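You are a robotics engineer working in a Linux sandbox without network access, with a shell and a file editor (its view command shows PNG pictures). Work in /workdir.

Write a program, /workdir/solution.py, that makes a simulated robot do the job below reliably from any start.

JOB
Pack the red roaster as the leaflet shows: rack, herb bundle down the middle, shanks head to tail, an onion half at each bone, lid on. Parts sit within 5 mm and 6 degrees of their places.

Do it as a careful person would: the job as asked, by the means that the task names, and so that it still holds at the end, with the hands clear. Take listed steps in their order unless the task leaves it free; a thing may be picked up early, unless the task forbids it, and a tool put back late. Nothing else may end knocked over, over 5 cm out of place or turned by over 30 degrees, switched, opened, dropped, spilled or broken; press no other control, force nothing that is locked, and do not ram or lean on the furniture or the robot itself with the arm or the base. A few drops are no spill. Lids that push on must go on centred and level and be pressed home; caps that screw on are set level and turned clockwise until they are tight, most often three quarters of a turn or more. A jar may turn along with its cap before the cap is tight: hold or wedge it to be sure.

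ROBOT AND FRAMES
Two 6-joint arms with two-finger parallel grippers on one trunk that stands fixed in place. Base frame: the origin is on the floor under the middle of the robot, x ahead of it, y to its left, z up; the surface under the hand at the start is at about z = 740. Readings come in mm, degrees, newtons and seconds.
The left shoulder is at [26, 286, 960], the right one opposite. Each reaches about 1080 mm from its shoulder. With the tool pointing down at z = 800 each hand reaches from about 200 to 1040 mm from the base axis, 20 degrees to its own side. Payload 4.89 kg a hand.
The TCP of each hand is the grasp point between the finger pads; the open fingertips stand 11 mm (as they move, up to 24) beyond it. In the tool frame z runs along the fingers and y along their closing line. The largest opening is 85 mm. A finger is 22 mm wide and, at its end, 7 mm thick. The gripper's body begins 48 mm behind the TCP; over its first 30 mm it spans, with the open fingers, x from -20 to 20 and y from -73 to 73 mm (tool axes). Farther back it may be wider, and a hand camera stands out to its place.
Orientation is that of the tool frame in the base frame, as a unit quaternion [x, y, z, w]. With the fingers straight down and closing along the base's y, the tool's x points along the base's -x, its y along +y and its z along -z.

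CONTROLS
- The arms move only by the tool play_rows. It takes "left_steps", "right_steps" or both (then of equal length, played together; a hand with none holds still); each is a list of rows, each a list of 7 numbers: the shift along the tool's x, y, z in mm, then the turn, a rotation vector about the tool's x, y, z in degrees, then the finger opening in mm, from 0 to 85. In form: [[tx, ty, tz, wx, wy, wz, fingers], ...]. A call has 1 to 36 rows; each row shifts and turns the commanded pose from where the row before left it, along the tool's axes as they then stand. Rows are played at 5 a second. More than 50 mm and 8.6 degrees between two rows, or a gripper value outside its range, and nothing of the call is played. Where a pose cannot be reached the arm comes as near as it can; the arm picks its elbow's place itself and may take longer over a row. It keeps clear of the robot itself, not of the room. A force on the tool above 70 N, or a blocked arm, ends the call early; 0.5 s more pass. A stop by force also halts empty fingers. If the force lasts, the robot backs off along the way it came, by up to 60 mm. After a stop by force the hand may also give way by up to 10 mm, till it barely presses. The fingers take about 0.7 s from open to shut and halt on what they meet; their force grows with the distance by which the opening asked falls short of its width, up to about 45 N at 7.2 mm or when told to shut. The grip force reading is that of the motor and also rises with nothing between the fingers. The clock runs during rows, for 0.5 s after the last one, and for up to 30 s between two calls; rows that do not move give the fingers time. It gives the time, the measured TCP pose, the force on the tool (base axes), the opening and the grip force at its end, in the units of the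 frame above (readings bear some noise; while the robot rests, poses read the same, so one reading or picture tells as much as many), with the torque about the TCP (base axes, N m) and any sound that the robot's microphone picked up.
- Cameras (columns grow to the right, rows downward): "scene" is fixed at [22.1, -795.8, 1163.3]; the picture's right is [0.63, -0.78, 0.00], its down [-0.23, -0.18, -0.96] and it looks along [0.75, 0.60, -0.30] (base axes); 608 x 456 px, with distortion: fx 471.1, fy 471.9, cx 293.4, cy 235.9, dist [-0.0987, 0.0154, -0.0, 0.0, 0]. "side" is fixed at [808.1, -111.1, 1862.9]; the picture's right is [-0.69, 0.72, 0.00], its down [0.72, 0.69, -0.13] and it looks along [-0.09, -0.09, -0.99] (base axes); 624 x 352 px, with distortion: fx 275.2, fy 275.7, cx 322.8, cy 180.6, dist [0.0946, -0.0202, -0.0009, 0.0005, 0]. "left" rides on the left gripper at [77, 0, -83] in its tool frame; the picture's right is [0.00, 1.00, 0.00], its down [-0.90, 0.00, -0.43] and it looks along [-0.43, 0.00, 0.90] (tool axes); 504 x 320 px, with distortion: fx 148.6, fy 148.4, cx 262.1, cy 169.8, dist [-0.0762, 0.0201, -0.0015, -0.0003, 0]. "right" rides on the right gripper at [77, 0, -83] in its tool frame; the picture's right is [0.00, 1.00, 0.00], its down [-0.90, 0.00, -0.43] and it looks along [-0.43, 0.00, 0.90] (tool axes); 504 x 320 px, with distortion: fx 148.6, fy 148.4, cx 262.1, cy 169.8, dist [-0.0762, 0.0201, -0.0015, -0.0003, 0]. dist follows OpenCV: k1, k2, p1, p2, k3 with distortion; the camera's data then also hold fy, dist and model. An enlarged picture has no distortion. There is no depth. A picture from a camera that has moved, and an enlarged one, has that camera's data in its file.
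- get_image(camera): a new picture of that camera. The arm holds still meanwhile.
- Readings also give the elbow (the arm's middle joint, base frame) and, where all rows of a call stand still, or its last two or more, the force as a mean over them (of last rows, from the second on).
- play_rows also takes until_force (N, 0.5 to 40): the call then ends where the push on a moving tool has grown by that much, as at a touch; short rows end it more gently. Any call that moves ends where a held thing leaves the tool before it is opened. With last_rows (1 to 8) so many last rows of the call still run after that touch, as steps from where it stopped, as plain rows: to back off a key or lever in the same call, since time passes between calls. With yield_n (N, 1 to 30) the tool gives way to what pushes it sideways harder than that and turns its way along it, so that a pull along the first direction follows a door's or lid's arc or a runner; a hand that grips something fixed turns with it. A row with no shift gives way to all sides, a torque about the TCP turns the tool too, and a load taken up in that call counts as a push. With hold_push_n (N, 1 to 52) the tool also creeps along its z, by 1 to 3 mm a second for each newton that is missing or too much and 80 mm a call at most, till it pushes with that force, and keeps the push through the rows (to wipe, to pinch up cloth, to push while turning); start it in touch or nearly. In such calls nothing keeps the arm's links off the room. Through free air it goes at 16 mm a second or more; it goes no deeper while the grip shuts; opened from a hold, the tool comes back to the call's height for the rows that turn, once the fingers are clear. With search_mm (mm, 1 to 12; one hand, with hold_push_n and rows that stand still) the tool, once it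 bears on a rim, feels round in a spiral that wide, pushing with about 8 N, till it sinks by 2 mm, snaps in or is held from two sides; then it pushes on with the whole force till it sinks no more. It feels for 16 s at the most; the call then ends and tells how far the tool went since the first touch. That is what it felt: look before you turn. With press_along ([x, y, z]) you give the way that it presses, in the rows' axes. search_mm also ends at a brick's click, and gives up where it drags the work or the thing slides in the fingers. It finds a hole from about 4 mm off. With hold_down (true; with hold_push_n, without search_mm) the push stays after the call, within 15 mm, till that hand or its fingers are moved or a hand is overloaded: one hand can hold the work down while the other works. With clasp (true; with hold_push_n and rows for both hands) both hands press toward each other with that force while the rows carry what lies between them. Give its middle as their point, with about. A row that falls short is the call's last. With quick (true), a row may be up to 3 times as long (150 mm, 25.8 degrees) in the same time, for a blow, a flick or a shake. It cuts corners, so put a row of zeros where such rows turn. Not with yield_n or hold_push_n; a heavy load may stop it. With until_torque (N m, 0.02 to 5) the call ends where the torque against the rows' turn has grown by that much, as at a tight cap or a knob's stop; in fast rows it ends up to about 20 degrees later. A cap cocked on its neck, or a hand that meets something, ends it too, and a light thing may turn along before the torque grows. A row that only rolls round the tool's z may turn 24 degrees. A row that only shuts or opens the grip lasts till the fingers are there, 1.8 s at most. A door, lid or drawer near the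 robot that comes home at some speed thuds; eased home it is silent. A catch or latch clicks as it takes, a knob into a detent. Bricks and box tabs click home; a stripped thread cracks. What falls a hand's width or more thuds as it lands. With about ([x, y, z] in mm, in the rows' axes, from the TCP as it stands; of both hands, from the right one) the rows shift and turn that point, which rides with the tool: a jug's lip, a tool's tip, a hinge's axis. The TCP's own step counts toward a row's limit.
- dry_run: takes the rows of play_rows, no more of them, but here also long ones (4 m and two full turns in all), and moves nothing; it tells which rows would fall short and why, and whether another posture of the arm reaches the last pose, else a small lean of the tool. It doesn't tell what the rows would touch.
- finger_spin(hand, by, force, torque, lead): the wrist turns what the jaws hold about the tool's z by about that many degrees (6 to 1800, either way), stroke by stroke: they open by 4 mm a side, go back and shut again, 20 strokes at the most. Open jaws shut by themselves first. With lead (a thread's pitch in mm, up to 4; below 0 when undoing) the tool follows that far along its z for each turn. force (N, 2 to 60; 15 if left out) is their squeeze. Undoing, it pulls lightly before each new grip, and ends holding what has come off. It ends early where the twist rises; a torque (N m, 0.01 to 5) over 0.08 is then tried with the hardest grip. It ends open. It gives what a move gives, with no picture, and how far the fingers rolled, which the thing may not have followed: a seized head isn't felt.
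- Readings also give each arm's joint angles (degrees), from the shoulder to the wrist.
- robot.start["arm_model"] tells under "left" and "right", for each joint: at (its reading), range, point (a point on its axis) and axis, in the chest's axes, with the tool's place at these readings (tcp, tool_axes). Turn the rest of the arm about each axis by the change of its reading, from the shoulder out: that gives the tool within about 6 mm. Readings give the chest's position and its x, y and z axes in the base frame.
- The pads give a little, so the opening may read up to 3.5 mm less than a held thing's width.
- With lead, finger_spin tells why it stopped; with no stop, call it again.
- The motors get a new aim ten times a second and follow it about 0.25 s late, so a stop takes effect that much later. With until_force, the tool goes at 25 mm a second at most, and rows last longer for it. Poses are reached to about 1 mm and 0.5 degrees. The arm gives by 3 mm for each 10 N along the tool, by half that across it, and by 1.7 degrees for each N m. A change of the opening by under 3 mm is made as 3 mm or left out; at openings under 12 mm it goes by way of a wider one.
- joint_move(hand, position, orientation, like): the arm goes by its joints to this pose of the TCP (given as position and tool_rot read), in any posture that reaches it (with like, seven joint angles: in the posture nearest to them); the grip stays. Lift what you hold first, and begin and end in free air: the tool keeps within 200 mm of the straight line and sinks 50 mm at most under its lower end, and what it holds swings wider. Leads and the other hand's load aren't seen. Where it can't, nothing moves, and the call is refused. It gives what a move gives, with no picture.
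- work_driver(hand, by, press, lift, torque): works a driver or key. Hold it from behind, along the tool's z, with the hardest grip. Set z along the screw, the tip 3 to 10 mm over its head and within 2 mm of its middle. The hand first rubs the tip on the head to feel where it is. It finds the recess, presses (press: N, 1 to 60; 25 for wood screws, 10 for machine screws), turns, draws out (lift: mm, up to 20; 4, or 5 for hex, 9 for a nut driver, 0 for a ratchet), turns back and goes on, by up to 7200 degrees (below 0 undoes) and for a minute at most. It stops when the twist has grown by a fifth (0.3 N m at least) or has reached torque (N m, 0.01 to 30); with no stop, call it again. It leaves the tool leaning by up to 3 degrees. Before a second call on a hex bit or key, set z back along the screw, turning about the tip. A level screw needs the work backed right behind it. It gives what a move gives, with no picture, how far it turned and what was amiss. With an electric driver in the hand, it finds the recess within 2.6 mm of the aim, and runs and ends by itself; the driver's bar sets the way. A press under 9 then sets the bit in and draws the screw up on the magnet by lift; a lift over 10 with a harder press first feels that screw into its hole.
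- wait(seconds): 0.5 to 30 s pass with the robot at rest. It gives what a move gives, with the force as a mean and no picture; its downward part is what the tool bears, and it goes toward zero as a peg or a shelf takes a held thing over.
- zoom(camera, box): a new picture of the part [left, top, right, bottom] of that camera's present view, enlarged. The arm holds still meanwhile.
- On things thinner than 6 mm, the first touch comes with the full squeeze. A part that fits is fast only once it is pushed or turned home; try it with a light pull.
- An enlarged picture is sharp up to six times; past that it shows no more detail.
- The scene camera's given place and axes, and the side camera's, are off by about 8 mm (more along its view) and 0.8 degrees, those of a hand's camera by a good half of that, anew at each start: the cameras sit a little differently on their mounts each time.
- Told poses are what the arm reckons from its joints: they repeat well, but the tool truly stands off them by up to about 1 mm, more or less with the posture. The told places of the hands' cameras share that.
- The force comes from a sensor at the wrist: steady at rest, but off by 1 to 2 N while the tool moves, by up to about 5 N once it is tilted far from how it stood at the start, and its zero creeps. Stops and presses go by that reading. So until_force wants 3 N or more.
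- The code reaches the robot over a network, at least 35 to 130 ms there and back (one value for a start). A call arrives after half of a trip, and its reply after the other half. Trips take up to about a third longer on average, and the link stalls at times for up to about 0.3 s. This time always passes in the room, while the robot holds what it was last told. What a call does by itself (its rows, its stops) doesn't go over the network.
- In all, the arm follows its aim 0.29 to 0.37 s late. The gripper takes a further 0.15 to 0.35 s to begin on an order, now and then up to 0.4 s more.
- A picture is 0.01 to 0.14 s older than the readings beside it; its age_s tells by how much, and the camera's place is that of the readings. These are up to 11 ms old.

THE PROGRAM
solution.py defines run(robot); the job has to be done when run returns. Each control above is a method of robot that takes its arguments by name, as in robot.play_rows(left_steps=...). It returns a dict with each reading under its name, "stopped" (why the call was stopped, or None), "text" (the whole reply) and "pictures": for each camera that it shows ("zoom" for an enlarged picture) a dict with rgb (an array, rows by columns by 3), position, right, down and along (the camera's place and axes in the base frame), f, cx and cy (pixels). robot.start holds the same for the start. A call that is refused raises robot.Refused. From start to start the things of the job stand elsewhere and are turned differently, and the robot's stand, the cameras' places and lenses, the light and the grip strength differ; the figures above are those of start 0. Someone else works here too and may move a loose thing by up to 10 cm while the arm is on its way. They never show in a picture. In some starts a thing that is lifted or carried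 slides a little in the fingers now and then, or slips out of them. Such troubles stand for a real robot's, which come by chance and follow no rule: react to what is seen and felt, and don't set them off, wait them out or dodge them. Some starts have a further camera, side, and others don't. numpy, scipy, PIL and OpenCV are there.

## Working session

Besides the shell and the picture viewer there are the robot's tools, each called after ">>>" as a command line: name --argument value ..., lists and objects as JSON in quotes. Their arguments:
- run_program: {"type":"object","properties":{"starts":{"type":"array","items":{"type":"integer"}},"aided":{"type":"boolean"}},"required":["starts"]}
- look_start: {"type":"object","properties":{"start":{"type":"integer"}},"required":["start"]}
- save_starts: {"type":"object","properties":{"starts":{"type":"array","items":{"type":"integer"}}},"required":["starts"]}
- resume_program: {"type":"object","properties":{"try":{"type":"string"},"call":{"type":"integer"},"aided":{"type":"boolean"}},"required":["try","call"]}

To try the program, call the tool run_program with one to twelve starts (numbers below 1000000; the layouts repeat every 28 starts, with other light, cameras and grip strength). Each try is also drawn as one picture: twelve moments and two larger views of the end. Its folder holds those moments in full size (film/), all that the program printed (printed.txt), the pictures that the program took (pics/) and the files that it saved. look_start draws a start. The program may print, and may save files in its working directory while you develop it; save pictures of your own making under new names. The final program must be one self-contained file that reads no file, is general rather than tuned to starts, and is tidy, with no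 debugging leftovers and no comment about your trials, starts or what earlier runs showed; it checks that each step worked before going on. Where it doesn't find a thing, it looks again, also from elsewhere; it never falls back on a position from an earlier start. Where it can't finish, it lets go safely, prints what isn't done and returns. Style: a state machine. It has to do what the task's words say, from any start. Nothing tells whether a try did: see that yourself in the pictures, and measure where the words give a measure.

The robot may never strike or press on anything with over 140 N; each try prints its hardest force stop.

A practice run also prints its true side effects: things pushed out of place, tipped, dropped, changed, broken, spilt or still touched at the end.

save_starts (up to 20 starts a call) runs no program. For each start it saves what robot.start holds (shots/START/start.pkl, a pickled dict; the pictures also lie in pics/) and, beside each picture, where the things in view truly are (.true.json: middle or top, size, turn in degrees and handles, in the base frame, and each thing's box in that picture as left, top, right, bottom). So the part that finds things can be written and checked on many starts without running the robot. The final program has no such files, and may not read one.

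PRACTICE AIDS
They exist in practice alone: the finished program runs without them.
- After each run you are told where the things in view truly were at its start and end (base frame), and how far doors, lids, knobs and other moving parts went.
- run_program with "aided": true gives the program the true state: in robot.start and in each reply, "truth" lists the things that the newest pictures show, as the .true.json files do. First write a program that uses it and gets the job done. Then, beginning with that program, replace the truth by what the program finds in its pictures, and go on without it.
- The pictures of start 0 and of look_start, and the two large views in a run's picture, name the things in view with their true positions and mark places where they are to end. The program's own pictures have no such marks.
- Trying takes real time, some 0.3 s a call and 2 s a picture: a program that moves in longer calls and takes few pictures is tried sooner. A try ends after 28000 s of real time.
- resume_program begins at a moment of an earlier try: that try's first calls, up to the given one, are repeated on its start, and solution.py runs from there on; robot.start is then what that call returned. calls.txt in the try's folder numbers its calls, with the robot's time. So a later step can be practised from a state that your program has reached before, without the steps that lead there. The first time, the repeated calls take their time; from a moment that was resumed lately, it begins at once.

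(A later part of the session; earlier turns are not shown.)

```bash
cd /workdir && sed -n 1,420p solution.py
```

```text
"""Pack the red roaster as its leaflet shows: rack, herb bundle, shanks, onion halves, lid.

Both hand cameras are calibrated on the holes of the rack. Every part is found by fitting its
shape to pictures from these cameras, taken with a grasp that keeps the gripper off its
neighbours, watched in the hand, set down and measured again. Food that the right arm cannot
take straight to its place is first put on a free spot of the table and stood upright there.

Lengths are in mm, angles in degrees, and a pose is a 4 x 4 matrix.
"""
import copy
import functools
import itertools
from collections import namedtuple

import cv2
import numpy as np
from scipy.ndimage import gaussian_filter1d, map_coordinates
from scipy.optimize import least_squares
from scipy.spatial import cKDTree
from scipy.spatial.transform import Rotation


# ---------------------------------------------------------------------------------------------
# Poses

def shift(x, y, z):
    pose = np.eye(4)
    pose[:3, 3] = x, y, z
    return pose


def twist(vector):
    """The pose of a shift (first three numbers) and a rotation vector (last three)."""
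    pose = shift(*vector[:3])
    pose[:3, :3] = cv2.Rodrigues(np.radians(np.asarray(vector[3:6], float)))[0]
    return pose


def untwist(pose):
    return np.r_[pose[:3, 3], Rotation.from_matrix(pose[:3, :3]).as_rotvec(degrees=True)]


def turn_x(angle):
    return twist((0, 0, 0, angle, 0, 0))


def turn_y(angle):
    return twist((0, 0, 0, 0, angle, 0))


def turn_z(angle):
    return twist((0, 0, 0, 0, 0, angle))


def level(x, y, z, yaw=0.0):
    return shift(x, y, z) @ turn_z(yaw)


def placed(pose, position):
    """The orientation of pose, at another position."""
    pose = pose.copy()
    pose[:3, 3] = position
    return pose


def inverse(pose):
    return np.linalg.inv(pose)


def apply(pose, points):
    return np.asarray(points, float) @ pose[:3, :3].T + pose[:3, 3]


def wrap(angle, period=360.0):
    return (angle + period / 2) % period - period / 2


def yaw_of(pose):
    return np.degrees(np.arctan2(pose[1, 0], pose[0, 0]))


def roll_of(pose):
    return np.degrees(np.arctan2(pose[2, 1], pose[2, 2]))


def pitch_of(pose):
    return -np.degrees(np.arcsin(np.clip(pose[2, 0], -1, 1)))


def tilt_of(pose):
    return np.degrees(np.arccos(np.clip(pose[2, 2], -1, 1)))


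def unit(vectors):
    return vectors / np.maximum(np.linalg.norm(vectors, axis=-1, keepdims=True), 1e-9)


def gap(a, b):
    """How far apart two poses are in the plane of the table."""
    return float(np.linalg.norm(a[:2, 3] - b[:2, 3]))


def miss_of(a, b):
    """How far apart two poses are in space."""
    return float(np.linalg.norm(a[:3, 3] - b[:3, 3]))


def oval(half_x, half_y, power, count):
    """Points round a superellipse."""
    angle = np.linspace(0, 2 * np.pi, count, endpoint=False)
    x, y = half_x * np.cos(angle), half_y * np.sin(angle)
    size = (np.abs(x / half_x) ** power + np.abs(y / half_y) ** power) ** (1 / power)
    return np.c_[x / size, y / size, np.zeros(count)]


# ---------------------------------------------------------------------------------------------
# The gripper, in the tool frame

DOWN = turn_y(180)


def fingertip(opening):
    """How far the fingertips stand beyond the TCP."""
    return np.sqrt(57.5 ** 2 - (opening / 2 - 5.5) ** 2) - 33.0


def fingertips(tool, opening):
    """The middles of both fingertips, for a tool pose."""
    return apply(tool, [(0, side * (opening / 2 + 4), fingertip(opening)) for side in (1, -1)])


def finger_blocks(opening):
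    """The links of one finger as convex blocks: half their width in x, and corners in y, z."""
    inner, tip, closed = opening / 2, fingertip(opening), 85.0 - opening
    knuckle = (inner + 31, tip - 47)
    crank = (68 - 0.0013 * closed ** 2, -87.5 + 0.3 * closed)
    return [
        (11.0, [(inner, tip), (inner + 7.5, tip), (inner + 7.5, tip - 37.5), (inner, tip - 37.5)]),
        (7.5, [(inner + 7, tip - 6.5), (inner + 13.5, tip - 6.5), (inner + 13.5, tip - 38),
               (inner + 7, tip - 38)]),
        (14.0, [(inner + 4, tip - 39), knuckle, crank, (19, -83), (7, -80), (inner, tip - 46)]),
        (19.5, [(0.7 * inner + 9, tip - 60), (19, -83), (7, -80), (0.7 * inner - 3, tip - 60)]),
        (15.0, [(0, -48), (17, -48), (42, -84), (0, -84)]),
    ]


# ---------------------------------------------------------------------------------------------
# Pictures

class View:
    """One enlarged picture from a hand camera, with the camera's place."""

    def __init__(self, picture, arm):
        self.rgb = np.asarray(picture["rgb"])
        self.focal, self.centre = picture["f"], np.array([picture["cx"], picture["cy"]])
        self.told = camera_pose(picture)
        self.tool = self.told @ inverse(arm.camera)
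        self.opening = arm.opening
        self.size = np.array(self.rgb.shape[1::-1])
        self.colour = blurred(self.rgb.astype(np.float32), 0.7)
        self.remount(arm.mount)

    def remount(self, mount):
        """Use this correction of the camera's told pose; mark what the fingers leave in sight."""
        self.pose = self.told @ mount
        self.eye = self.pose[:3, 3]
        self.free = np.ones(self.rgb.shape[:2], np.uint8)
        for half, corners in finger_blocks(self.opening):
            block = np.array([(x + dx, y + dy, z + dz) for y, z in corners for x in (-half, half)
                              for dx, dy, dz in 1.5 * np.r_[np.eye(3), -np.eye(3)]])
            for side in (1, -1):
                fill_hull(self.free, self.project(apply(self.tool, block * [1, side, 1])), 0)

    def project(self, points, pose=None):
        pose = self.pose if pose is None else pose
        local = (points - pose[:3, 3]) @ pose[:3, :3]
        return self.focal * local[..., :2] / np.maximum(local[..., 2:], 5.0) + self.centre

    def rays(self, pixels):
        flat = (np.asarray(pixels, float) - self.centre) / self.focal
        return flat @ self.pose[:3, :2].T + self.pose[:3, 2]

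    def on_plane(self, pixels, z):
        rays = self.rays(pixels)
        return self.eye + rays * (z - self.eye[2]) / np.minimum(rays[..., 2:], -1e-3)

    def mm_per_pixel(self, points):
        return (points - self.eye) @ self.pose[:3, 2] / self.focal

    def sees(self, pixels):
        return sample(self.free, pixels, order=0) > 0

    def cast(self):
        """The hues of the palest parts of the picture, which should be grey."""
        pale = self.colour.min(2)
        return np.array(hues(np.median(self.colour[pale >= np.percentile(pale, 70)], 0)))


def camera_pose(picture):
    pose = shift(*picture["position"])
    axes = np.array([picture["right"], picture["down"], picture["along"]], float).T
    pose[:3, :3] = Rotation.from_matrix(axes).as_matrix()
    return pose


def sample(image, pixels, order=1):
    """The values of an image at these pixels, zero outside it."""
    if image.ndim == 3:
        return np.stack([sample(image[..., k], pixels) for k in range(image.shape[2])], -1)
    return map_coordinates(image, [pixels[..., 1], pixels[..., 0]], order=order)


def blurred(image, sigma):
    return cv2.GaussianBlur(image, (0, 0), sigma)


def fill_hull(image, pixels, value):
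    corners = np.round(np.clip(pixels, -2e4, 2e4) * 8).astype(np.int32)
    cv2.fillConvexPoly(image, cv2.convexHull(corners), value, shift=3)


# ---------------------------------------------------------------------------------------------
# The arms

TABLE = 740.0
TRAVEL = TABLE + 170.0      # height of the TCP at which a hand and its load pass over everything
MOST_KNOCKS = 2             # hard stops after which an arm stays where it is
PARKED = {"left": (340, 680, 1060), "right": (430, -480, 1060)}
LINKS = (242.0, 100.0, 134.0)   # lengths from the TCP back to each wrist joint in turn
STRETCH = 816.0                 # length from the shoulder to the wrist, with the elbow straight


class Retry(Exception):
    """The step did not go as planned: look afresh and do it again."""


class GiveUp(Exception):
    """The job cannot be finished."""


class Arm:
    """Moves one arm and takes its pictures."""

    def __init__(self, robot, name):
        self.robot, self.name = robot, name
        self.side = 1 if name == "left" else -1
        self.reading = robot.start
        self.shoulder = np.add(robot.start["chest position"],
                               robot.start["arm_model"][name]["point"][0])
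        picture = robot.start["pictures"][name]
        self.camera = inverse(self.pose) @ camera_pose(picture)     # as told, in the tool frame
        self.lens = picture["f"], np.array([picture["cx"], picture["cy"]])
        self.frame = np.array(np.shape(picture["rgb"])[1::-1])
        self.mount = np.eye(4)      # from the camera's told pose to its true one
        self.asked = 85.0           # the opening that the fingers are sent to
        self.knocks = 0

    @property
    def pose(self):
        pose = shift(*self.reading[self.name + "_position"])
        pose[:3, :3] = Rotation.from_quat(self.reading[self.name + "_tool_rot"]).as_matrix()
        return pose

    @property
    def opening(self):
        return self.reading[self.name + "_width"]

    @property
    def squeeze(self):
        return self.reading[self.name + "_finger_force"]

    def bearing(self, point):
        """The direction from the shoulder to a point."""
        return np.degrees(np.arctan2(*(point - self.shoulder)[1::-1]))

    def wrist(self, pose):
        """The middles of the three wrist joints at a tool pose, from the tool to the forearm."""
        last = pose[:3, 3] - LINKS[0] * pose[:3, 2]
        x, y, _ = last - self.shoulder
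        heading = np.arctan2(y, x) + self.side * np.arcsin(min(LINKS[2] / np.hypot(x, y), 0.99))
        across = np.array([-np.sin(heading), np.cos(heading), 0.0])
        middle = last - LINKS[1] * unit(np.cross(pose[:3, 2], across))
        return np.array([last, middle, middle + self.side * LINKS[2] * across])

    def reach(self, pose):
        """What is left of the arm's reach (mm) and the last joint's angle, at a tool pose."""
        last, middle, first = self.wrist(pose)
        x, y, _ = (last - middle) @ pose[:3, :3]
        return STRETCH - np.linalg.norm(first - self.shoulder), -np.degrees(np.arctan2(y, -x))

    def reaches(self, pose, margin=6.0):
        """Whether the arm gets to a tool pose without folding the gripper against its wrist."""
        spare, spin = self.reach(pose)
        _, middle, first = self.wrist(pose)
        fold = unit(first - middle) @ pose[:3, 2]
        return spare > margin and abs(spin) < 168.0 and -0.9 < fold < 0.74

    def path(self, start, goal, step, turn):
        """Poses along a straight way on which the last joint keeps within its range."""
        def split(pose):
            """A pose as position, lean and yaw, the yaw counted as the last joint has it."""
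            lean = np.cross([0, 0, -1.0], pose[:3, 2])
            lean = unit(lean) * np.degrees(np.arccos(np.clip(-pose[2, 2], -1, 1)))
            yaw = yaw_of(twist(np.r_[0, 0, 0, -lean]) @ pose @ DOWN)
            usual = self.bearing(pose[:3, 3]) + self.reach(pose)[1]
            return np.r_[pose[:3, 3], lean, usual + wrap(yaw - usual)]

        first, last = split(start), split(goal)
        change = last - first
        angle = np.hypot(np.linalg.norm(change[3:6]), change[6]) + 0.2 * np.linalg.norm(change[3:6])
        count = int(max(1, np.ceil(np.linalg.norm(change[:3]) / step), np.ceil(angle / turn)))
        return [twist(q[:6]) @ turn_z(q[6]) @ DOWN for q in np.linspace(first, last, count + 1)[1:]]

    def play(self, poses, **options):
        """Play rows through these poses. Returns why the arm stopped early, or None."""
        if self.knocks > MOST_KNOCKS:
            raise GiveUp(f"the {self.name} arm keeps meeting something")
        poses = [self.pose] + list(poses)
        rows = [[*map(float, untwist(inverse(a) @ b)), float(self.asked)]
                for a, b in zip(poses, poses[1:])]
        for first in range(0, len(rows), 36):
            steps = {self.name + "_steps": rows[first:first + 36]}
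            self.reading = self.robot.play_rows(**steps, **options)
            reason = self.reading["stopped"]
            if reason:
                self.knocks += "its limit" in reason or "blocked" in reason
                return reason
        return None

    def move(self, *goals, step=45.0, turn=7.5, **options):
        """Move through these tool poses, by at most step mm and turn degrees in a row."""
        poses = [self.pose]
        for goal in goals:
            poses += self.path(poses[-1], goal, step, turn)
        return self.play(poses[1:], **options)

    def go(self, *goals, **options):
        """A move that nothing should stop."""
        reason = self.move(*goals, **options)
        if reason or miss_of(self.pose, goals[-1]) > 10:
            raise Retry(reason or f"the {self.name} arm falls short of its goal")

    def park(self):
        self.go(shift(*PARKED[self.name]) @ DOWN)

    def fingers(self, opening):
        self.asked = float(np.clip(opening, 0.0, 85.0))
        rows = [[0.0] * 6 + [self.asked]] * 3
        self.reading = self.robot.play_rows(**{self.name + "_steps": rows})

    def within_reach(self, pose):
        """The pose, drawn toward the shoulder as far as the arm needs."""
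        for _ in range(40):
            spare = self.reach(pose)[0]
            if spare > 6.0:
                break
            pose = shift(*unit(self.shoulder - pose[:3, 3])[:2] * (8.0 - spare), 0) @ pose
        return pose

    def picture(self, points):
        """An enlarged picture that holds these points."""
        local = apply(inverse(self.pose @ self.camera @ self.mount), points)
        pixels = self.lens[0] * local[:, :2] / np.maximum(local[:, 2:], 5.0) + self.lens[1]
        low, high = np.clip([pixels.min(0), pixels.max(0)], 0, self.frame)
        half = self.frame / 2 * np.clip(((high - low) / self.frame).max(), 1 / 6, 1.0)
        middle = np.clip((low + high) / 2, half, self.frame - half)
        box = [int(round(edge)) for edge in (*(middle - half), *(middle + half))]
        return View(self.robot.zoom(camera=self.name, box=box)["pictures"]["zoom"], self)

    def viewpoint(self, point, distance, slant=8.0, aside=0.0, swing=0.0):
        """A tool pose from which the camera sees a point clear of the fingers.

        The camera stands back from the point by the angle slant, and more where the reach needs
        it. aside moves it sideways by an angle, and swing turns the whole round the point.
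        """
        point = np.asarray(point, float)
        bearing = self.bearing(point) + self.side * 9.0
        for extra in range(0, 400, 4):
            back = min(slant + extra, 52.0)
            ease = max(0.0, 1 - max(0, extra - 20) / 60)
            frame = level(*point, bearing + swing * ease)
            away = distance + max(0, slant + extra - 52.0) * 4
            eye = apply(frame @ turn_y(-back) @ turn_x(-aside), [0, 0, away])
            pose = frame @ turn_y(min(0.0, 13.0 - back)) @ DOWN
            pose = placed(pose, eye - pose[:3, :3] @ self.camera[:3, 3])
            pose[2, 3] = max(pose[2, 3], TRAVEL - 25.0)
            if self.reaches(pose, 12.0):
                break
        return self.within_reach(pose)


def ball(point, radius, rise=None):
    """Points round a place, to frame a picture with."""
    rise = radius if rise is None else rise
    ring = oval(radius, radius, 2, 12) + np.asarray(point, float)
    return np.r_[ring, [np.add(point, [0, 0, rise]), np.add(point, [0, 0, -rise])]]


# ---------------------------------------------------------------------------------------------
# Fitting a pose to what is seen

# Leeways: how far a fit may shift and turn from its first guess, in the part's axes.
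LOOSE = (40, 40, 40, 40, 40, 40)
FLAT = (40, 40, 0.05, 0.02, 0.02, 40)


def sight_planes(view, pixels, normals):
    """The planes through the camera and these short lines in its picture: normals and offsets."""
    along = np.c_[-normals[:, 1], normals[:, 0]]
    planes = unit(np.cross(view.rays(pixels), view.rays(pixels + along)))
    return planes, planes @ view.eye


def crossing(views, points):
    """Where two cameras' lines of sight through these points meet, and by how much they miss."""
    first, second = (unit(point - view.eye) for view, point in zip(views, points))
    far = np.linalg.lstsq(np.c_[first, -second], views[1].eye - views[0].eye, rcond=None)[0]
    ends = views[0].eye + far[0] * first, views[1].eye + far[1] * second
    return (ends[0] + ends[1]) / 2, np.linalg.norm(ends[0] - ends[1])
```

>>> run_program --starts '[384,385,386,387,388,389,390,391,392,393,394,395]' --aided false

```text
start 384: the program ran to its end; ended at 741 s after 364 calls; force stops 0; side effects: none; picture: runs/059_start384/film.png
truly, at the start (base frame, mm): red roaster middle [897.0, -180.0, 784.0], turned -85.0 degrees; roasting rack middle [885.0, 25.0, 771.0], turned -90.0 degrees; seared lamb shank middle [811.0, 278.0, 778.0], turned 94.0 degrees; red onion half middle [924.0, 247.0, 766.0], turned 87.0 degrees; seared lamb shank middle [819.0, 153.0, 778.0], turned 2.0 degrees; red onion half middle [941.0, 157.0, 766.0], turned -88.0 degrees; herb bundle middle [1075.0, 249.0, 761.0], turned 142.0 degrees; red roaster lid middle [870.0, -409.0, 770.0], turned -87.0 degrees
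truly, at the end (base frame, mm): red roaster middle [897.0, -180.0, 784.0], turned -85.0 degrees; roasting rack middle [897.0, -181.0, 775.0], turned -85.0 degrees; seared lamb shank middle [928.0, -219.0, 779.0], turned -176.0 degrees; red onion half middle [964.0, -137.0, 767.0], turned 99.0 degrees; seared lamb shank middle [865.0, -141.0, 779.0], turned 6.0 degrees; red onion half middle [829.0, -225.0, 767.0], turned -72.0 degrees; herb bundle middle [897.0, -182.0, 762.0], turned -85.0 degrees; red roaster lid middle [897.0, -181.0, 850.0], turned -85.0 degrees
Setback: stopped in row 7 (right hand): the held thing left the tool; the commanded pose is now the measured one
Setback: stopped in row 5 (right hand): the held thing left the tool; the commanded pose is now the measured one
The roaster is packed.

start 385: the program ran to its end; ended at 743 s after 358 calls; force stops 0; side effects: none; picture: runs/059_start385/film.png
truly, at the start (base frame, mm): red roaster middle [761.0, -120.0, 784.0], turned -91.0 degrees; roasting rack middle [760.0, 67.0, 771.0], turned -88.0 degrees; seared lamb shank middle [563.0, 362.0, 761.0], turned -134.0 degrees; red onion half middle [783.0, 326.0, 766.0], turned 32.0 degrees; seared lamb shank middle [642.0, 220.0, 778.0], turned -2.0 degrees; red onion half middle [764.0, 216.0, 766.0], turned -92.0 degrees; herb bundle middle [930.0, 231.0, 749.0], turned -169.0 degrees; red roaster lid middle [707.0, -380.0, 770.0], turned 102.0 degrees; white prep board middle [736.0, 256.0, 746.0], turned -92.0 degrees
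truly, at the end (base frame, mm): red roaster middle [761.0, -120.0, 784.0], turned -91.0 degrees; roasting rack middle [761.0, -120.0, 775.0], turned -91.0 degrees; seared lamb shank middle [787.0, -162.0, 779.0], turned 179.0 degrees; red onion half middle [689.0, -156.0, 767.0], turned 25.0 degrees; seared lamb shank middle [734.0, -78.0, 779.0], turned 0.0 degrees; red onion half middle [831.0, -82.0, 767.0], turned -65.0 degrees; herb bundle middle [761.0, -120.0, 762.0], turned -91.0 degrees; red roaster lid middle [761.0, -120.0, 850.0], turned 89.0 degrees
Setback: the fingers did not get to the herb bundle
Setback: the shank has left the hand
Setback: the onion half has moved
The onion half is not where it was.
Setback: stopped in row 9 (left hand): the held thing left the tool; the commanded pose is now the measured one
The roaster is packed.

start 386: the program ran to its end; ended at 560 s after 286 calls; force stops 0; side effects: none; picture: runs/059_start386/film.png
truly, at the start (base frame, mm): red roaster middle [852.0, -261.0, 784.0], turned -88.0 degrees; roasting rack middle [835.0, -75.0, 771.0], turned -90.0 degrees; seared lamb shank middle [689.0, 149.0, 778.0], turned 180.0 degrees; red onion half middle [791.0, 151.0, 766.0], turned 99.0 degrees; seared lamb shank middle [743.0, 64.0, 778.0], turned 0.0 degrees; red onion half middle [865.0, 64.0, 766.0], turned -90.0 degrees; herb bundle middle [883.0, 158.0, 761.0], turned 54.0 degrees; red roaster lid middle [854.0, -502.0, 770.0], turned -89.0 degrees
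truly, at the end (base frame, mm): red roaster middle [852.0, -261.0, 784.0], turned -88.0 degrees; roasting rack middle [853.0, -260.0, 775.0], turned -88.0 degrees; seared lamb shank middle [882.0, -302.0, 779.0], turned -178.0 degrees; red onion half middle [921.0, -222.0, 767.0], turned 125.0 degrees; seared lamb shank middle [822.0, -221.0, 779.0], turned 3.0 degrees; red onion half middle [783.0, -300.0, 767.0], turned 47.0 degrees; herb bundle middle [852.0, -261.0, 762.0], turned 91.0 degrees; red roaster lid middle [851.0, -261.0, 850.0], turned -89.0 degrees
Setback: stopped in row 10 (right hand): the held thing left the tool; the commanded pose is now the measured one
Setback: stopped in row 5 (right hand): the held thing left the tool; the commanded pose is now the measured one
Setback: stopped in row 7 (right hand): the held thing left the tool; the commanded pose is now the measured one
The roaster is packed.

start 387: the program ran to its end; ended at 546 s after 264 calls; force stops 0; side effects: none; picture: runs/059_start387/film.png
truly, at the start (base frame, mm): red roaster middle [778.0, -228.0, 784.0], turned -90.0 degrees; roasting rack middle [777.0, -37.0, 771.0], turned -92.0 degrees; seared lamb shank middle [723.0, 183.0, 778.0], turned 1.0 degrees; red onion half middle [834.0, 220.0, 766.0], turned 29.0 degrees; seared lamb shank middle [725.0, 105.0, 778.0], turned 1.0 degrees; red onion half middle [891.0, 105.0, 766.0], turned -16.0 degrees; herb bundle middle [935.0, 175.0, 761.0], turned 112.0 degrees; red roaster lid middle [763.0, -446.0, 770.0], turned 83.0 degrees; white prep board middle [816.0, 146.0, 746.0], turned -89.0 degrees
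truly, at the end (base frame, mm): red roaster middle [778.0, -228.0, 784.0], turned -90.0 degrees; roasting rack middle [778.0, -229.0, 775.0], turned -90.0 degrees; seared lamb shank middle [806.0, -271.0, 779.0], turned 180.0 degrees; red onion half middle [707.0, -267.0, 767.0], turned 11.0 degrees; seared lamb shank middle [749.0, -186.0, 779.0], turned 1.0 degrees; red onion half middle [847.0, -191.0, 767.0], turned -1.0 degrees; herb bundle middle [777.0, -230.0, 762.0], turned 90.0 degrees; red roaster lid middle [777.0, -228.0, 850.0], turned 90.0 degrees
Setback: stopped in row 10 (left hand): the held thing left the tool; the commanded pose is now the measured one
The roaster is packed.

start 388: the program ran to its end; ended at 541 s after 269 calls; force stops 0; side effects: none; picture: runs/059_start388/film.png
truly, at the start (base frame, mm): red roaster middle [756.0, -221.0, 784.0], turned -93.0 degrees; roasting rack middle [785.0, -25.0, 771.0], turned -90.0 degrees; seared lamb shank middle [638.0, 224.0, 778.0], turned 1.0 degrees; red onion half middle [816.0, 227.0, 766.0], turned 101.0 degrees; seared lamb shank middle [693.0, 114.0, 778.0], turned 0.0 degrees; red onion half middle [833.0, 104.0, 766.0], turned 34.0 degrees; herb bundle middle [928.0, 87.0, 761.0], turned 74.0 degrees; red roaster lid middle [770.0, -444.0, 770.0], turned -88.0 degrees; white prep board middle [785.0, 153.0, 746.0], turned -90.0 degrees
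truly, at the end (base frame, mm): red roaster middle [756.0, -221.0, 784.0], turned -93.0 degrees; roasting rack middle [756.0, -221.0, 775.0], turned -93.0 degrees; seared lamb shank middle [781.0, -265.0, 779.0], turned 178.0 degrees; red onion half middle [685.0, -257.0, 767.0], turned 106.0 degrees; seared lamb shank middle [730.0, -179.0, 779.0], turned -3.0 degrees; red onion half middle [828.0, -187.0, 767.0], turned 45.0 degrees; herb bundle middle [757.0, -221.0, 762.0], turned 87.0 degrees; red roaster lid middle [757.0, -221.0, 850.0], turned -93.0 degrees
Setback: the fingers have not closed on the herb bundle as they should
The herb bundle is not where it was.
The roaster is packed.

start 389: the program ran to its end; ended at 757 s after 363 calls; force stops 0; side effects: none; picture: runs/059_start389/film.png
truly, at the start (base frame, mm): red roaster middle [857.0, -127.0, 784.0], turned -91.0 degrees; roasting rack middle [831.0, 60.0, 771.0], turned -90.0 degrees; seared lamb shank middle [727.0, 309.0, 778.0], turned -12.0 degrees; red onion half middle [846.0, 288.0, 766.0], turned 102.0 degrees; seared lamb shank middle [745.0, 205.0, 778.0], turned 3.0 degrees; red onion half middle [922.0, 246.0, 766.0], turned -173.0 degrees; herb bundle middle [1022.0, 234.0, 757.0], turned -119.0 degrees; red roaster lid middle [835.0, -337.0, 770.0], turned -90.0 degrees; white prep board middle [834.0, 250.0, 746.0], turned -87.0 degrees
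truly, at the end (base frame, mm): red roaster middle [857.0, -127.0, 784.0], turned -91.0 degrees; roasting rack middle [857.0, -129.0, 775.0], turned -91.0 degrees; seared lamb shank middle [885.0, -170.0, 779.0], turned 179.0 degrees; red onion half middle [786.0, -165.0, 767.0], turned 100.0 degrees; seared lamb shank middle [830.0, -87.0, 779.0], turned 1.0 degrees; red onion half middle [927.0, -91.0, 767.0], turned -59.0 degrees; herb bundle middle [857.0, -128.0, 762.0], turned -91.0 degrees; red roaster lid middle [858.0, -128.0, 850.0], turned -91.0 degrees
Setback: the fingers have not closed on the herb bundle as they should
The herb bundle is not where it was.
Setback: stopped in row 5 (right hand): the held thing left the tool; the commanded pose is now the measured one
The roaster is packed.

start 390: the program ran to its end; ended at 808 s after 374 calls; force stops 0; side effects: none; picture: runs/059_start390/film.png
truly, at the start (base frame, mm): red roaster middle [829.0, -225.0, 784.0], turned -89.0 degrees; roasting rack middle [863.0, -27.0, 771.0], turned -92.0 degrees; seared lamb shank middle [771.0, 218.0, 778.0], turned 32.0 degrees; red onion half middle [928.0, 197.0, 766.0], turned 160.0 degrees; seared lamb shank middle [784.0, 117.0, 778.0], turned 1.0 degrees; red onion half middle [925.0, 110.0, 766.0], turned -40.0 degrees; herb bundle middle [1020.0, 181.0, 761.0], turned -45.0 degrees; red roaster lid middle [846.0, -443.0, 770.0], turned -93.0 degrees; white prep board middle [875.0, 158.0, 746.0], turned -89.0 degrees
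truly, at the end (base frame, mm): red roaster middle [829.0, -225.0, 784.0], turned -89.0 degrees; roasting rack middle [829.0, -226.0, 775.0], turned -89.0 degrees; seared lamb shank middle [859.0, -267.0, 779.0], turned 180.0 degrees; red onion half middle [898.0, -185.0, 767.0], turned -98.0 degrees; seared lamb shank middle [799.0, -184.0, 779.0], turned 4.0 degrees; red onion half middle [759.0, -264.0, 767.0], turned -22.0 degrees; herb bundle middle [828.0, -225.0, 762.0], turned -89.0 degrees; red roaster lid middle [830.0, -226.0, 850.0], turned -89.0 degrees
Setback: the onion half met something over its place
Setback: stopped in row 7 (right hand): the held thing left the tool; the commanded pose is now the measured one
Setback: stopped in row 4 (right hand): the held thing left the tool; the commanded pose is now the measured one
Setback: stopped in row 5 (right hand): the held thing left the tool; the commanded pose is now the measured one
The roaster is packed.

start 391: the program ran to its end; ended at 509 s after 238 calls; force stops 0; side effects: none; picture: runs/059_start391/film.png
truly, at the start (base frame, mm): red roaster middle [747.0, -276.0, 784.0], turned -85.0 degrees; roasting rack middle [673.0, -81.0, 771.0], turned 89.0 degrees; seared lamb shank middle [599.0, 141.0, 778.0], turned 10.0 degrees; red onion half middle [770.0, 131.0, 766.0], turned -90.0 degrees; seared lamb shank middle [648.0, 54.0, 778.0], turned 0.0 degrees; red onion half middle [773.0, 65.0, 766.0], turned -93.0 degrees; herb bundle middle [892.0, 83.0, 761.0], turned 88.0 degrees; red roaster lid middle [671.0, -500.0, 770.0], turned -90.0 degrees; white prep board middle [740.0, 92.0, 746.0], turned -90.0 degrees
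truly, at the end (base frame, mm): red roaster middle [747.0, -276.0, 784.0], turned -85.0 degrees; roasting rack middle [746.0, -277.0, 775.0], turned -85.0 degrees; seared lamb shank middle [777.0, -315.0, 779.0], turned -174.0 degrees; red onion half middle [681.0, -320.0, 767.0], turned -11.0 degrees; seared lamb shank middle [716.0, -236.0, 779.0], turned 5.0 degrees; red onion half middle [813.0, -231.0, 767.0], turned -39.0 degrees; herb bundle middle [747.0, -279.0, 762.0], turned 95.0 degrees; red roaster lid middle [747.0, -277.0, 850.0], turned -84.0 degrees
Setback: stopped in row 8 (right hand): the held thing left the tool; the commanded pose is now the measured one
The roaster is packed.

start 392: the program ran to its end; ended at 599 s after 285 calls; force stops 0; side effects: none; picture: runs/059_start392/film.png
truly, at the start (base frame, mm): red roaster middle [752.0, -324.0, 784.0], turned -88.0 degrees; roasting rack middle [750.0, -125.0, 771.0], turned -95.0 degrees; seared lamb shank middle [724.0, 101.0, 778.0], turned -1.0 degrees; red onion half middle [834.0, 146.0, 763.0], turned 82.0 degrees; seared lamb shank middle [723.0, 23.0, 778.0], turned -1.0 degrees; red onion half middle [839.0, 13.0, 766.0], turned 86.0 degrees; herb bundle middle [970.0, 122.0, 761.0], turned 180.0 degrees; red roaster lid middle [753.0, -538.0, 770.0], turned -89.0 degrees; white prep board middle [815.0, 61.0, 746.0], turned -91.0 degrees
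truly, at the end (base frame, mm): red roaster middle [752.0, -324.0, 784.0], turned -88.0 degrees; roasting rack middle [753.0, -324.0, 775.0], turned 92.0 degrees; seared lamb shank middle [782.0, -364.0, 779.0], turned -176.0 degrees; red onion half middle [821.0, -283.0, 767.0], turned 19.0 degrees; seared lamb shank middle [723.0, -283.0, 779.0], turned 4.0 degrees; red onion half middle [683.0, -363.0, 767.0], turned 135.0 degrees; herb bundle middle [752.0, -324.0, 762.0], turned -89.0 degrees; red roaster lid middle [753.0, -324.0, 850.0], turned -89.0 degrees
Setback: stopped in row 5 (right hand): the held thing left the tool; the commanded pose is now the measured one
Setback: stopped in row 4 (left hand): the held thing left the tool; the commanded pose is now the measured one
The roaster is packed.

start 393: the program ran to its end; ended at 565 s after 283 calls; force stops 0; side effects: none; picture: runs/059_start393/film.png
truly, at the start (base frame, mm): red roaster middle [720.0, -330.0, 784.0], turned -94.0 degrees; roasting rack middle [751.0, -132.0, 771.0], turned -92.0 degrees; seared lamb shank middle [614.0, 116.0, 778.0], turned -180.0 degrees; red onion half middle [773.0, 90.0, 766.0], turned -87.0 degrees; seared lamb shank middle [625.0, 26.0, 778.0], turned 175.0 degrees; red onion half middle [750.0, 17.0, 766.0], turned -170.0 degrees; herb bundle middle [894.0, 17.0, 761.0], turned -41.0 degrees; red roaster lid middle [735.0, -537.0, 770.0], turned -90.0 degrees; white prep board middle [745.0, 49.0, 746.0], turned -87.0 degrees
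truly, at the end (base frame, mm): red roaster middle [720.0, -330.0, 784.0], turned -94.0 degrees; roasting rack middle [720.0, -330.0, 775.0], turned -94.0 degrees; seared lamb shank middle [746.0, -374.0, 779.0], turned 178.0 degrees; red onion half middle [648.0, -364.0, 767.0], turned -61.0 degrees; seared lamb shank middle [694.0, -287.0, 779.0], turned -2.0 degrees; red onion half middle [792.0, -297.0, 767.0], turned -143.0 degrees; herb bundle middle [720.0, -331.0, 762.0], turned -94.0 degrees; red roaster lid middle [720.0, -331.0, 850.0], turned -94.0 degrees
Setback: stopped in row 7 (right hand): the held thing left the tool; the commanded pose is now the measured one
Setback: the fingers have not closed on the shank as they should
Setback: stopped in row 5 (right hand): the held thing left the tool; the commanded pose is now the measured one
The roaster is packed.

start 394: the program ran to its end; ended at 333 s after 228 calls; force stops 0; side effects: none; picture: runs/059_start394/film.png
truly, at the start (base frame, mm): red roaster middle [718.0, -278.0, 784.0], turned -90.0 degrees; roasting rack middle [669.0, -90.0, 771.0], turned -89.0 degrees; seared lamb shank middle [685.0, 231.0, 762.0], turned 155.0 degrees; red onion half middle [775.0, 140.0, 766.0], turned -88.0 degrees; seared lamb shank middle [656.0, 57.0, 778.0], turned 2.0 degrees; red onion half middle [759.0, 44.0, 766.0], turned -91.0 degrees; herb bundle middle [914.0, 136.0, 761.0], turned -112.0 degrees; red roaster lid middle [754.0, -501.0, 770.0], turned -91.0 degrees; white prep board middle [746.0, 100.0, 746.0], turned -88.0 degrees
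truly, at the end (base frame, mm): red roaster middle [718.0, -278.0, 784.0], turned -90.0 degrees; roasting rack middle [718.0, -279.0, 775.0], turned -90.0 degrees; seared lamb shank middle [685.0, 231.0, 762.0], turned 155.0 degrees; red onion half middle [775.0, 140.0, 766.0], turned -88.0 degrees; seared lamb shank middle [656.0, 57.0, 778.0], turned 2.0 degrees; red onion half middle [759.0, 44.0, 766.0], turned -91.0 degrees; herb bundle middle [914.0, 136.0, 761.0], turned -112.0 degrees; red roaster lid middle [754.0, -501.0, 770.0], turned -91.0 degrees
Cannot go on: no herb bundle is to be seen
Not in place: herb bundle, left shank, right shank, far onion half, near onion half, lid

start 395: the program ran to its end; ended at 530 s after 257 calls; force stops 0; side effects: none; picture: runs/059_start395/film.png
truly, at the start (base frame, mm): red roaster middle [841.0, -236.0, 784.0], turned -88.0 degrees; roasting rack middle [855.0, -44.0, 771.0], turned -90.0 degrees; seared lamb shank middle [752.0, 197.0, 778.0], turned 165.0 degrees; red onion half middle [865.0, 192.0, 766.0], turned -90.0 degrees; seared lamb shank middle [743.0, 114.0, 778.0], turned 0.0 degrees; red onion half middle [859.0, 97.0, 766.0], turned 151.0 degrees; herb bundle middle [971.0, 204.0, 761.0], turned -59.0 degrees; red roaster lid middle [802.0, -441.0, 770.0], turned -89.0 degrees; white prep board middle [835.0, 153.0, 746.0], turned -90.0 degrees
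truly, at the end (base frame, mm): red roaster middle [841.0, -236.0, 784.0], turned -88.0 degrees; roasting rack middle [841.0, -236.0, 775.0], turned -89.0 degrees; seared lamb shank middle [870.0, -277.0, 779.0], turned -179.0 degrees; red onion half middle [773.0, -276.0, 767.0], turned -74.0 degrees; seared lamb shank middle [813.0, -196.0, 779.0], turned 1.0 degrees; red onion half middle [910.0, -197.0, 767.0], turned 173.0 degrees; herb bundle middle [842.0, -236.0, 762.0], turned -89.0 degrees; red roaster lid middle [841.0, -236.0, 850.0], turned -88.0 degrees
The roaster is packed.
```

View /workdir/runs/059_start394/film.png

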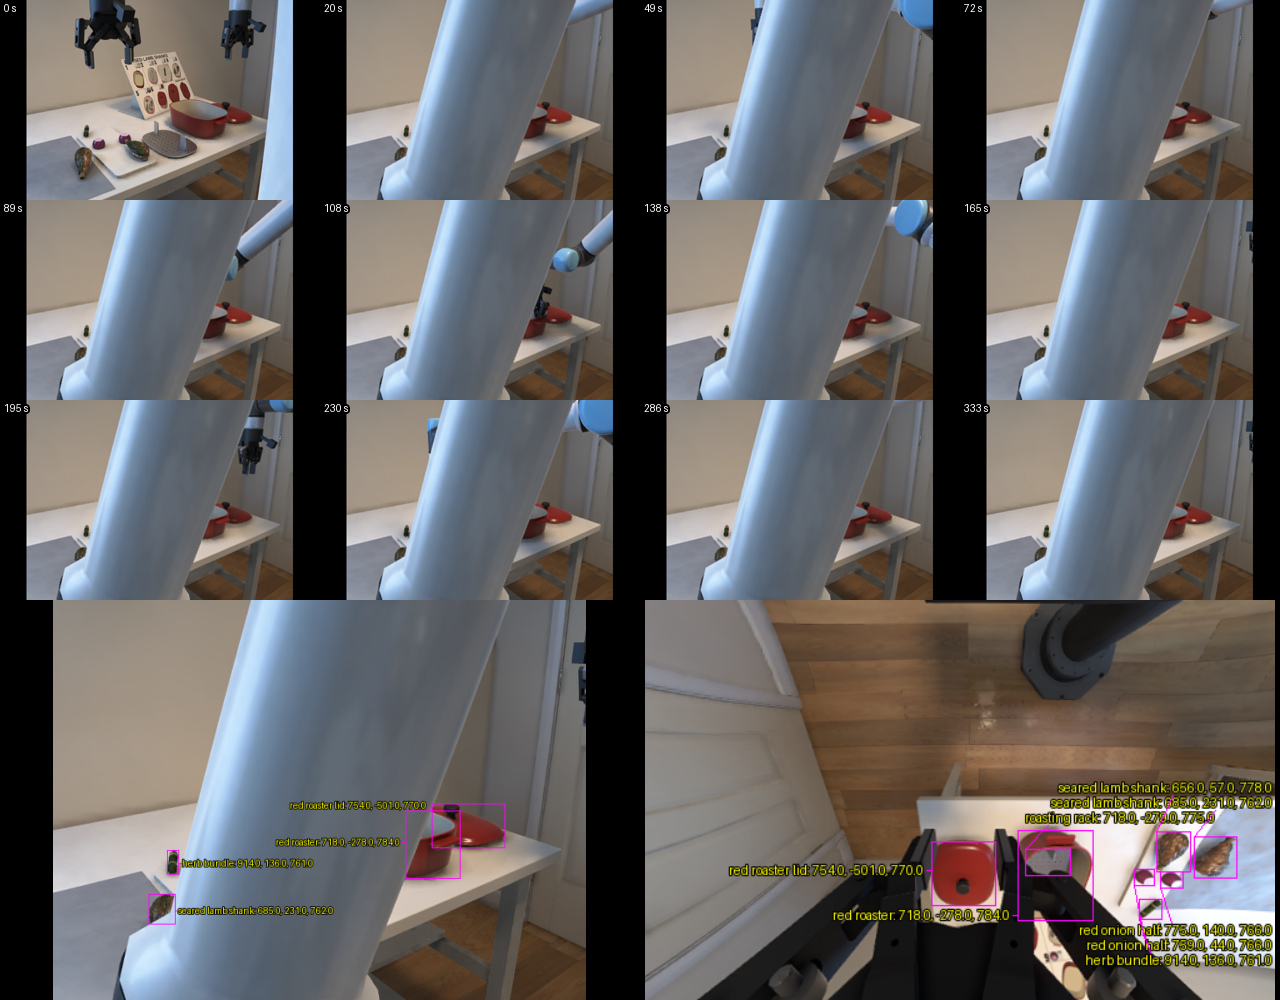

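```bash
cd /workdir && ls runs/059_start394 runs/059_start394/pics | head -150; cat runs/059_start394/printed.txt; cat dev/judge.py
```

```text
runs/059_start394:
calls.txt
film
film.png
pics
printed.txt
solution.py

runs/059_start394/pics:
000_left.json
000_left.png
000_right.json
000_right.png
000_scene.json
000_scene.png
000_side.json
000_side.png
004_zoom.json
004_zoom.png
006_zoom.json
006_zoom.png
008_zoom.json
008_zoom.png
011_zoom.json
011_zoom.png
013_zoom.json
013_zoom.png
016_zoom.json
016_zoom.png
020_zoom.json
020_zoom.png
022_zoom.json
022_zoom.png
025_zoom.json
025_zoom.png
027_zoom.json
027_zoom.png
030_zoom.json
030_zoom.png
034_zoom.json
034_zoom.png
036_zoom.json
036_zoom.png
039_zoom.json
039_zoom.png
041_zoom.json
041_zoom.png
044_zoom.json
044_zoom.png
046_zoom.json
046_zoom.png
049_zoom.json
049_zoom.png
051_zoom.json
051_zoom.png
053_zoom.json
053_zoom.png
056_zoom.json
056_zoom.png
060_zoom.json
060_zoom.png
067_zoom.json
067_zoom.png
078_zoom.json
078_zoom.png
080_zoom.json
080_zoom.png
082_zoom.json
082_zoom.png
084_zoom.json
084_zoom.png
086_zoom.json
086_zoom.png
089_zoom.json
089_zoom.png
091_zoom.json
091_zoom.png
093_zoom.json
093_zoom.png
095_zoom.json
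095_zoom.png
098_zoom.json
098_zoom.png
100_zoom.json
100_zoom.png
102_zoom.json
102_zoom.png
105_zoom.json
105_zoom.png
107_zoom.json
107_zoom.png
109_zoom.json
109_zoom.png
111_zoom.json
111_zoom.png
114_zoom.json
114_zoom.png
116_zoom.json
116_zoom.png
118_zoom.json
118_zoom.png
120_zoom.json
120_zoom.png
124_zoom.json
124_zoom.png
126_zoom.json
126_zoom.png
130_zoom.json
130_zoom.png
132_zoom.json
132_zoom.png
134_zoom.json
134_zoom.png
137_zoom.json
137_zoom.png
139_zoom.json
139_zoom.png
141_zoom.json
141_zoom.png
145_zoom.json
145_zoom.png
147_zoom.json
147_zoom.png
151_zoom.json
151_zoom.png
153_zoom.json
153_zoom.png
156_zoom.json
156_zoom.png
158_zoom.json
158_zoom.png
162_zoom.json
162_zoom.png
164_zoom.json
164_zoom.png
166_zoom.json
166_zoom.png
168_zoom.json
168_zoom.png
171_zoom.json
171_zoom.png
173_zoom.json
173_zoom.png
175_zoom.json
175_zoom.png
177_zoom.json
177_zoom.png
179_zoom.json
179_zoom.png
181_zoom.json
Cannot go on: no herb bundle is to be seen
Not in place: herb bundle, left shank, right shank, far onion half, near onion half, lid
# true final errors from the last aided pictures
import sys,pickle,numpy as np
T={'herb bundle':[(0,0,0,180,90)],'seared lamb shank':[(-28,41,0,360,0),(28,-41,180,360,0)],'red onion half':[(70,38,0,1,0),(-70,-38,0,1,0)],'roasting rack':[(0,0,0,180,90)],'red roaster lid':[(0,0,0,180,90)]}
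allr={}
for d in sys.argv[1:]:
    D=pickle.load(open(d+'/data.pkl','rb'));last={}
    for p in D:
        names=[t['name'] for t in p['truth']]
        for n in set(names):
            ts=[t for t in p['truth'] if t['name']==n]
            if len(ts)>=len(T.get(n,[0])): last[n]=ts
    R=last['red roaster'][0];a=np.radians(R['yaw']+90);M=np.array([[np.cos(a),np.sin(a)],[-np.sin(a),np.cos(a)]]);o=''
    for n,sl in T.items():
        for t in last[n]:
            p=M@(np.array(t['centre'][:2])-R['centre'][:2]);s=min(sl,key=lambda s:np.hypot(*(p-s[:2])))
            e=p-s[:2];y=(t['yaw']+s[4]-np.degrees(a)-s[2]+s[3]/2)%s[3]-s[3]/2 if s[3]>1 else 0
            allr.setdefault((n,s[0]),[]).append([*e,y])
            o+=' %s %.1f/%.0f'%(n.split()[-1] if 'onion' not in n else 'onion',np.hypot(*e),abs(y))
    print(d[5:],o)
for k,v in allr.items():
    v=np.array(v);print(k,'mean',v.mean(0).round(1),'sd',v.std(0).round(1),'max',np.hypot(*v.T[:2]).max().round(1))
```

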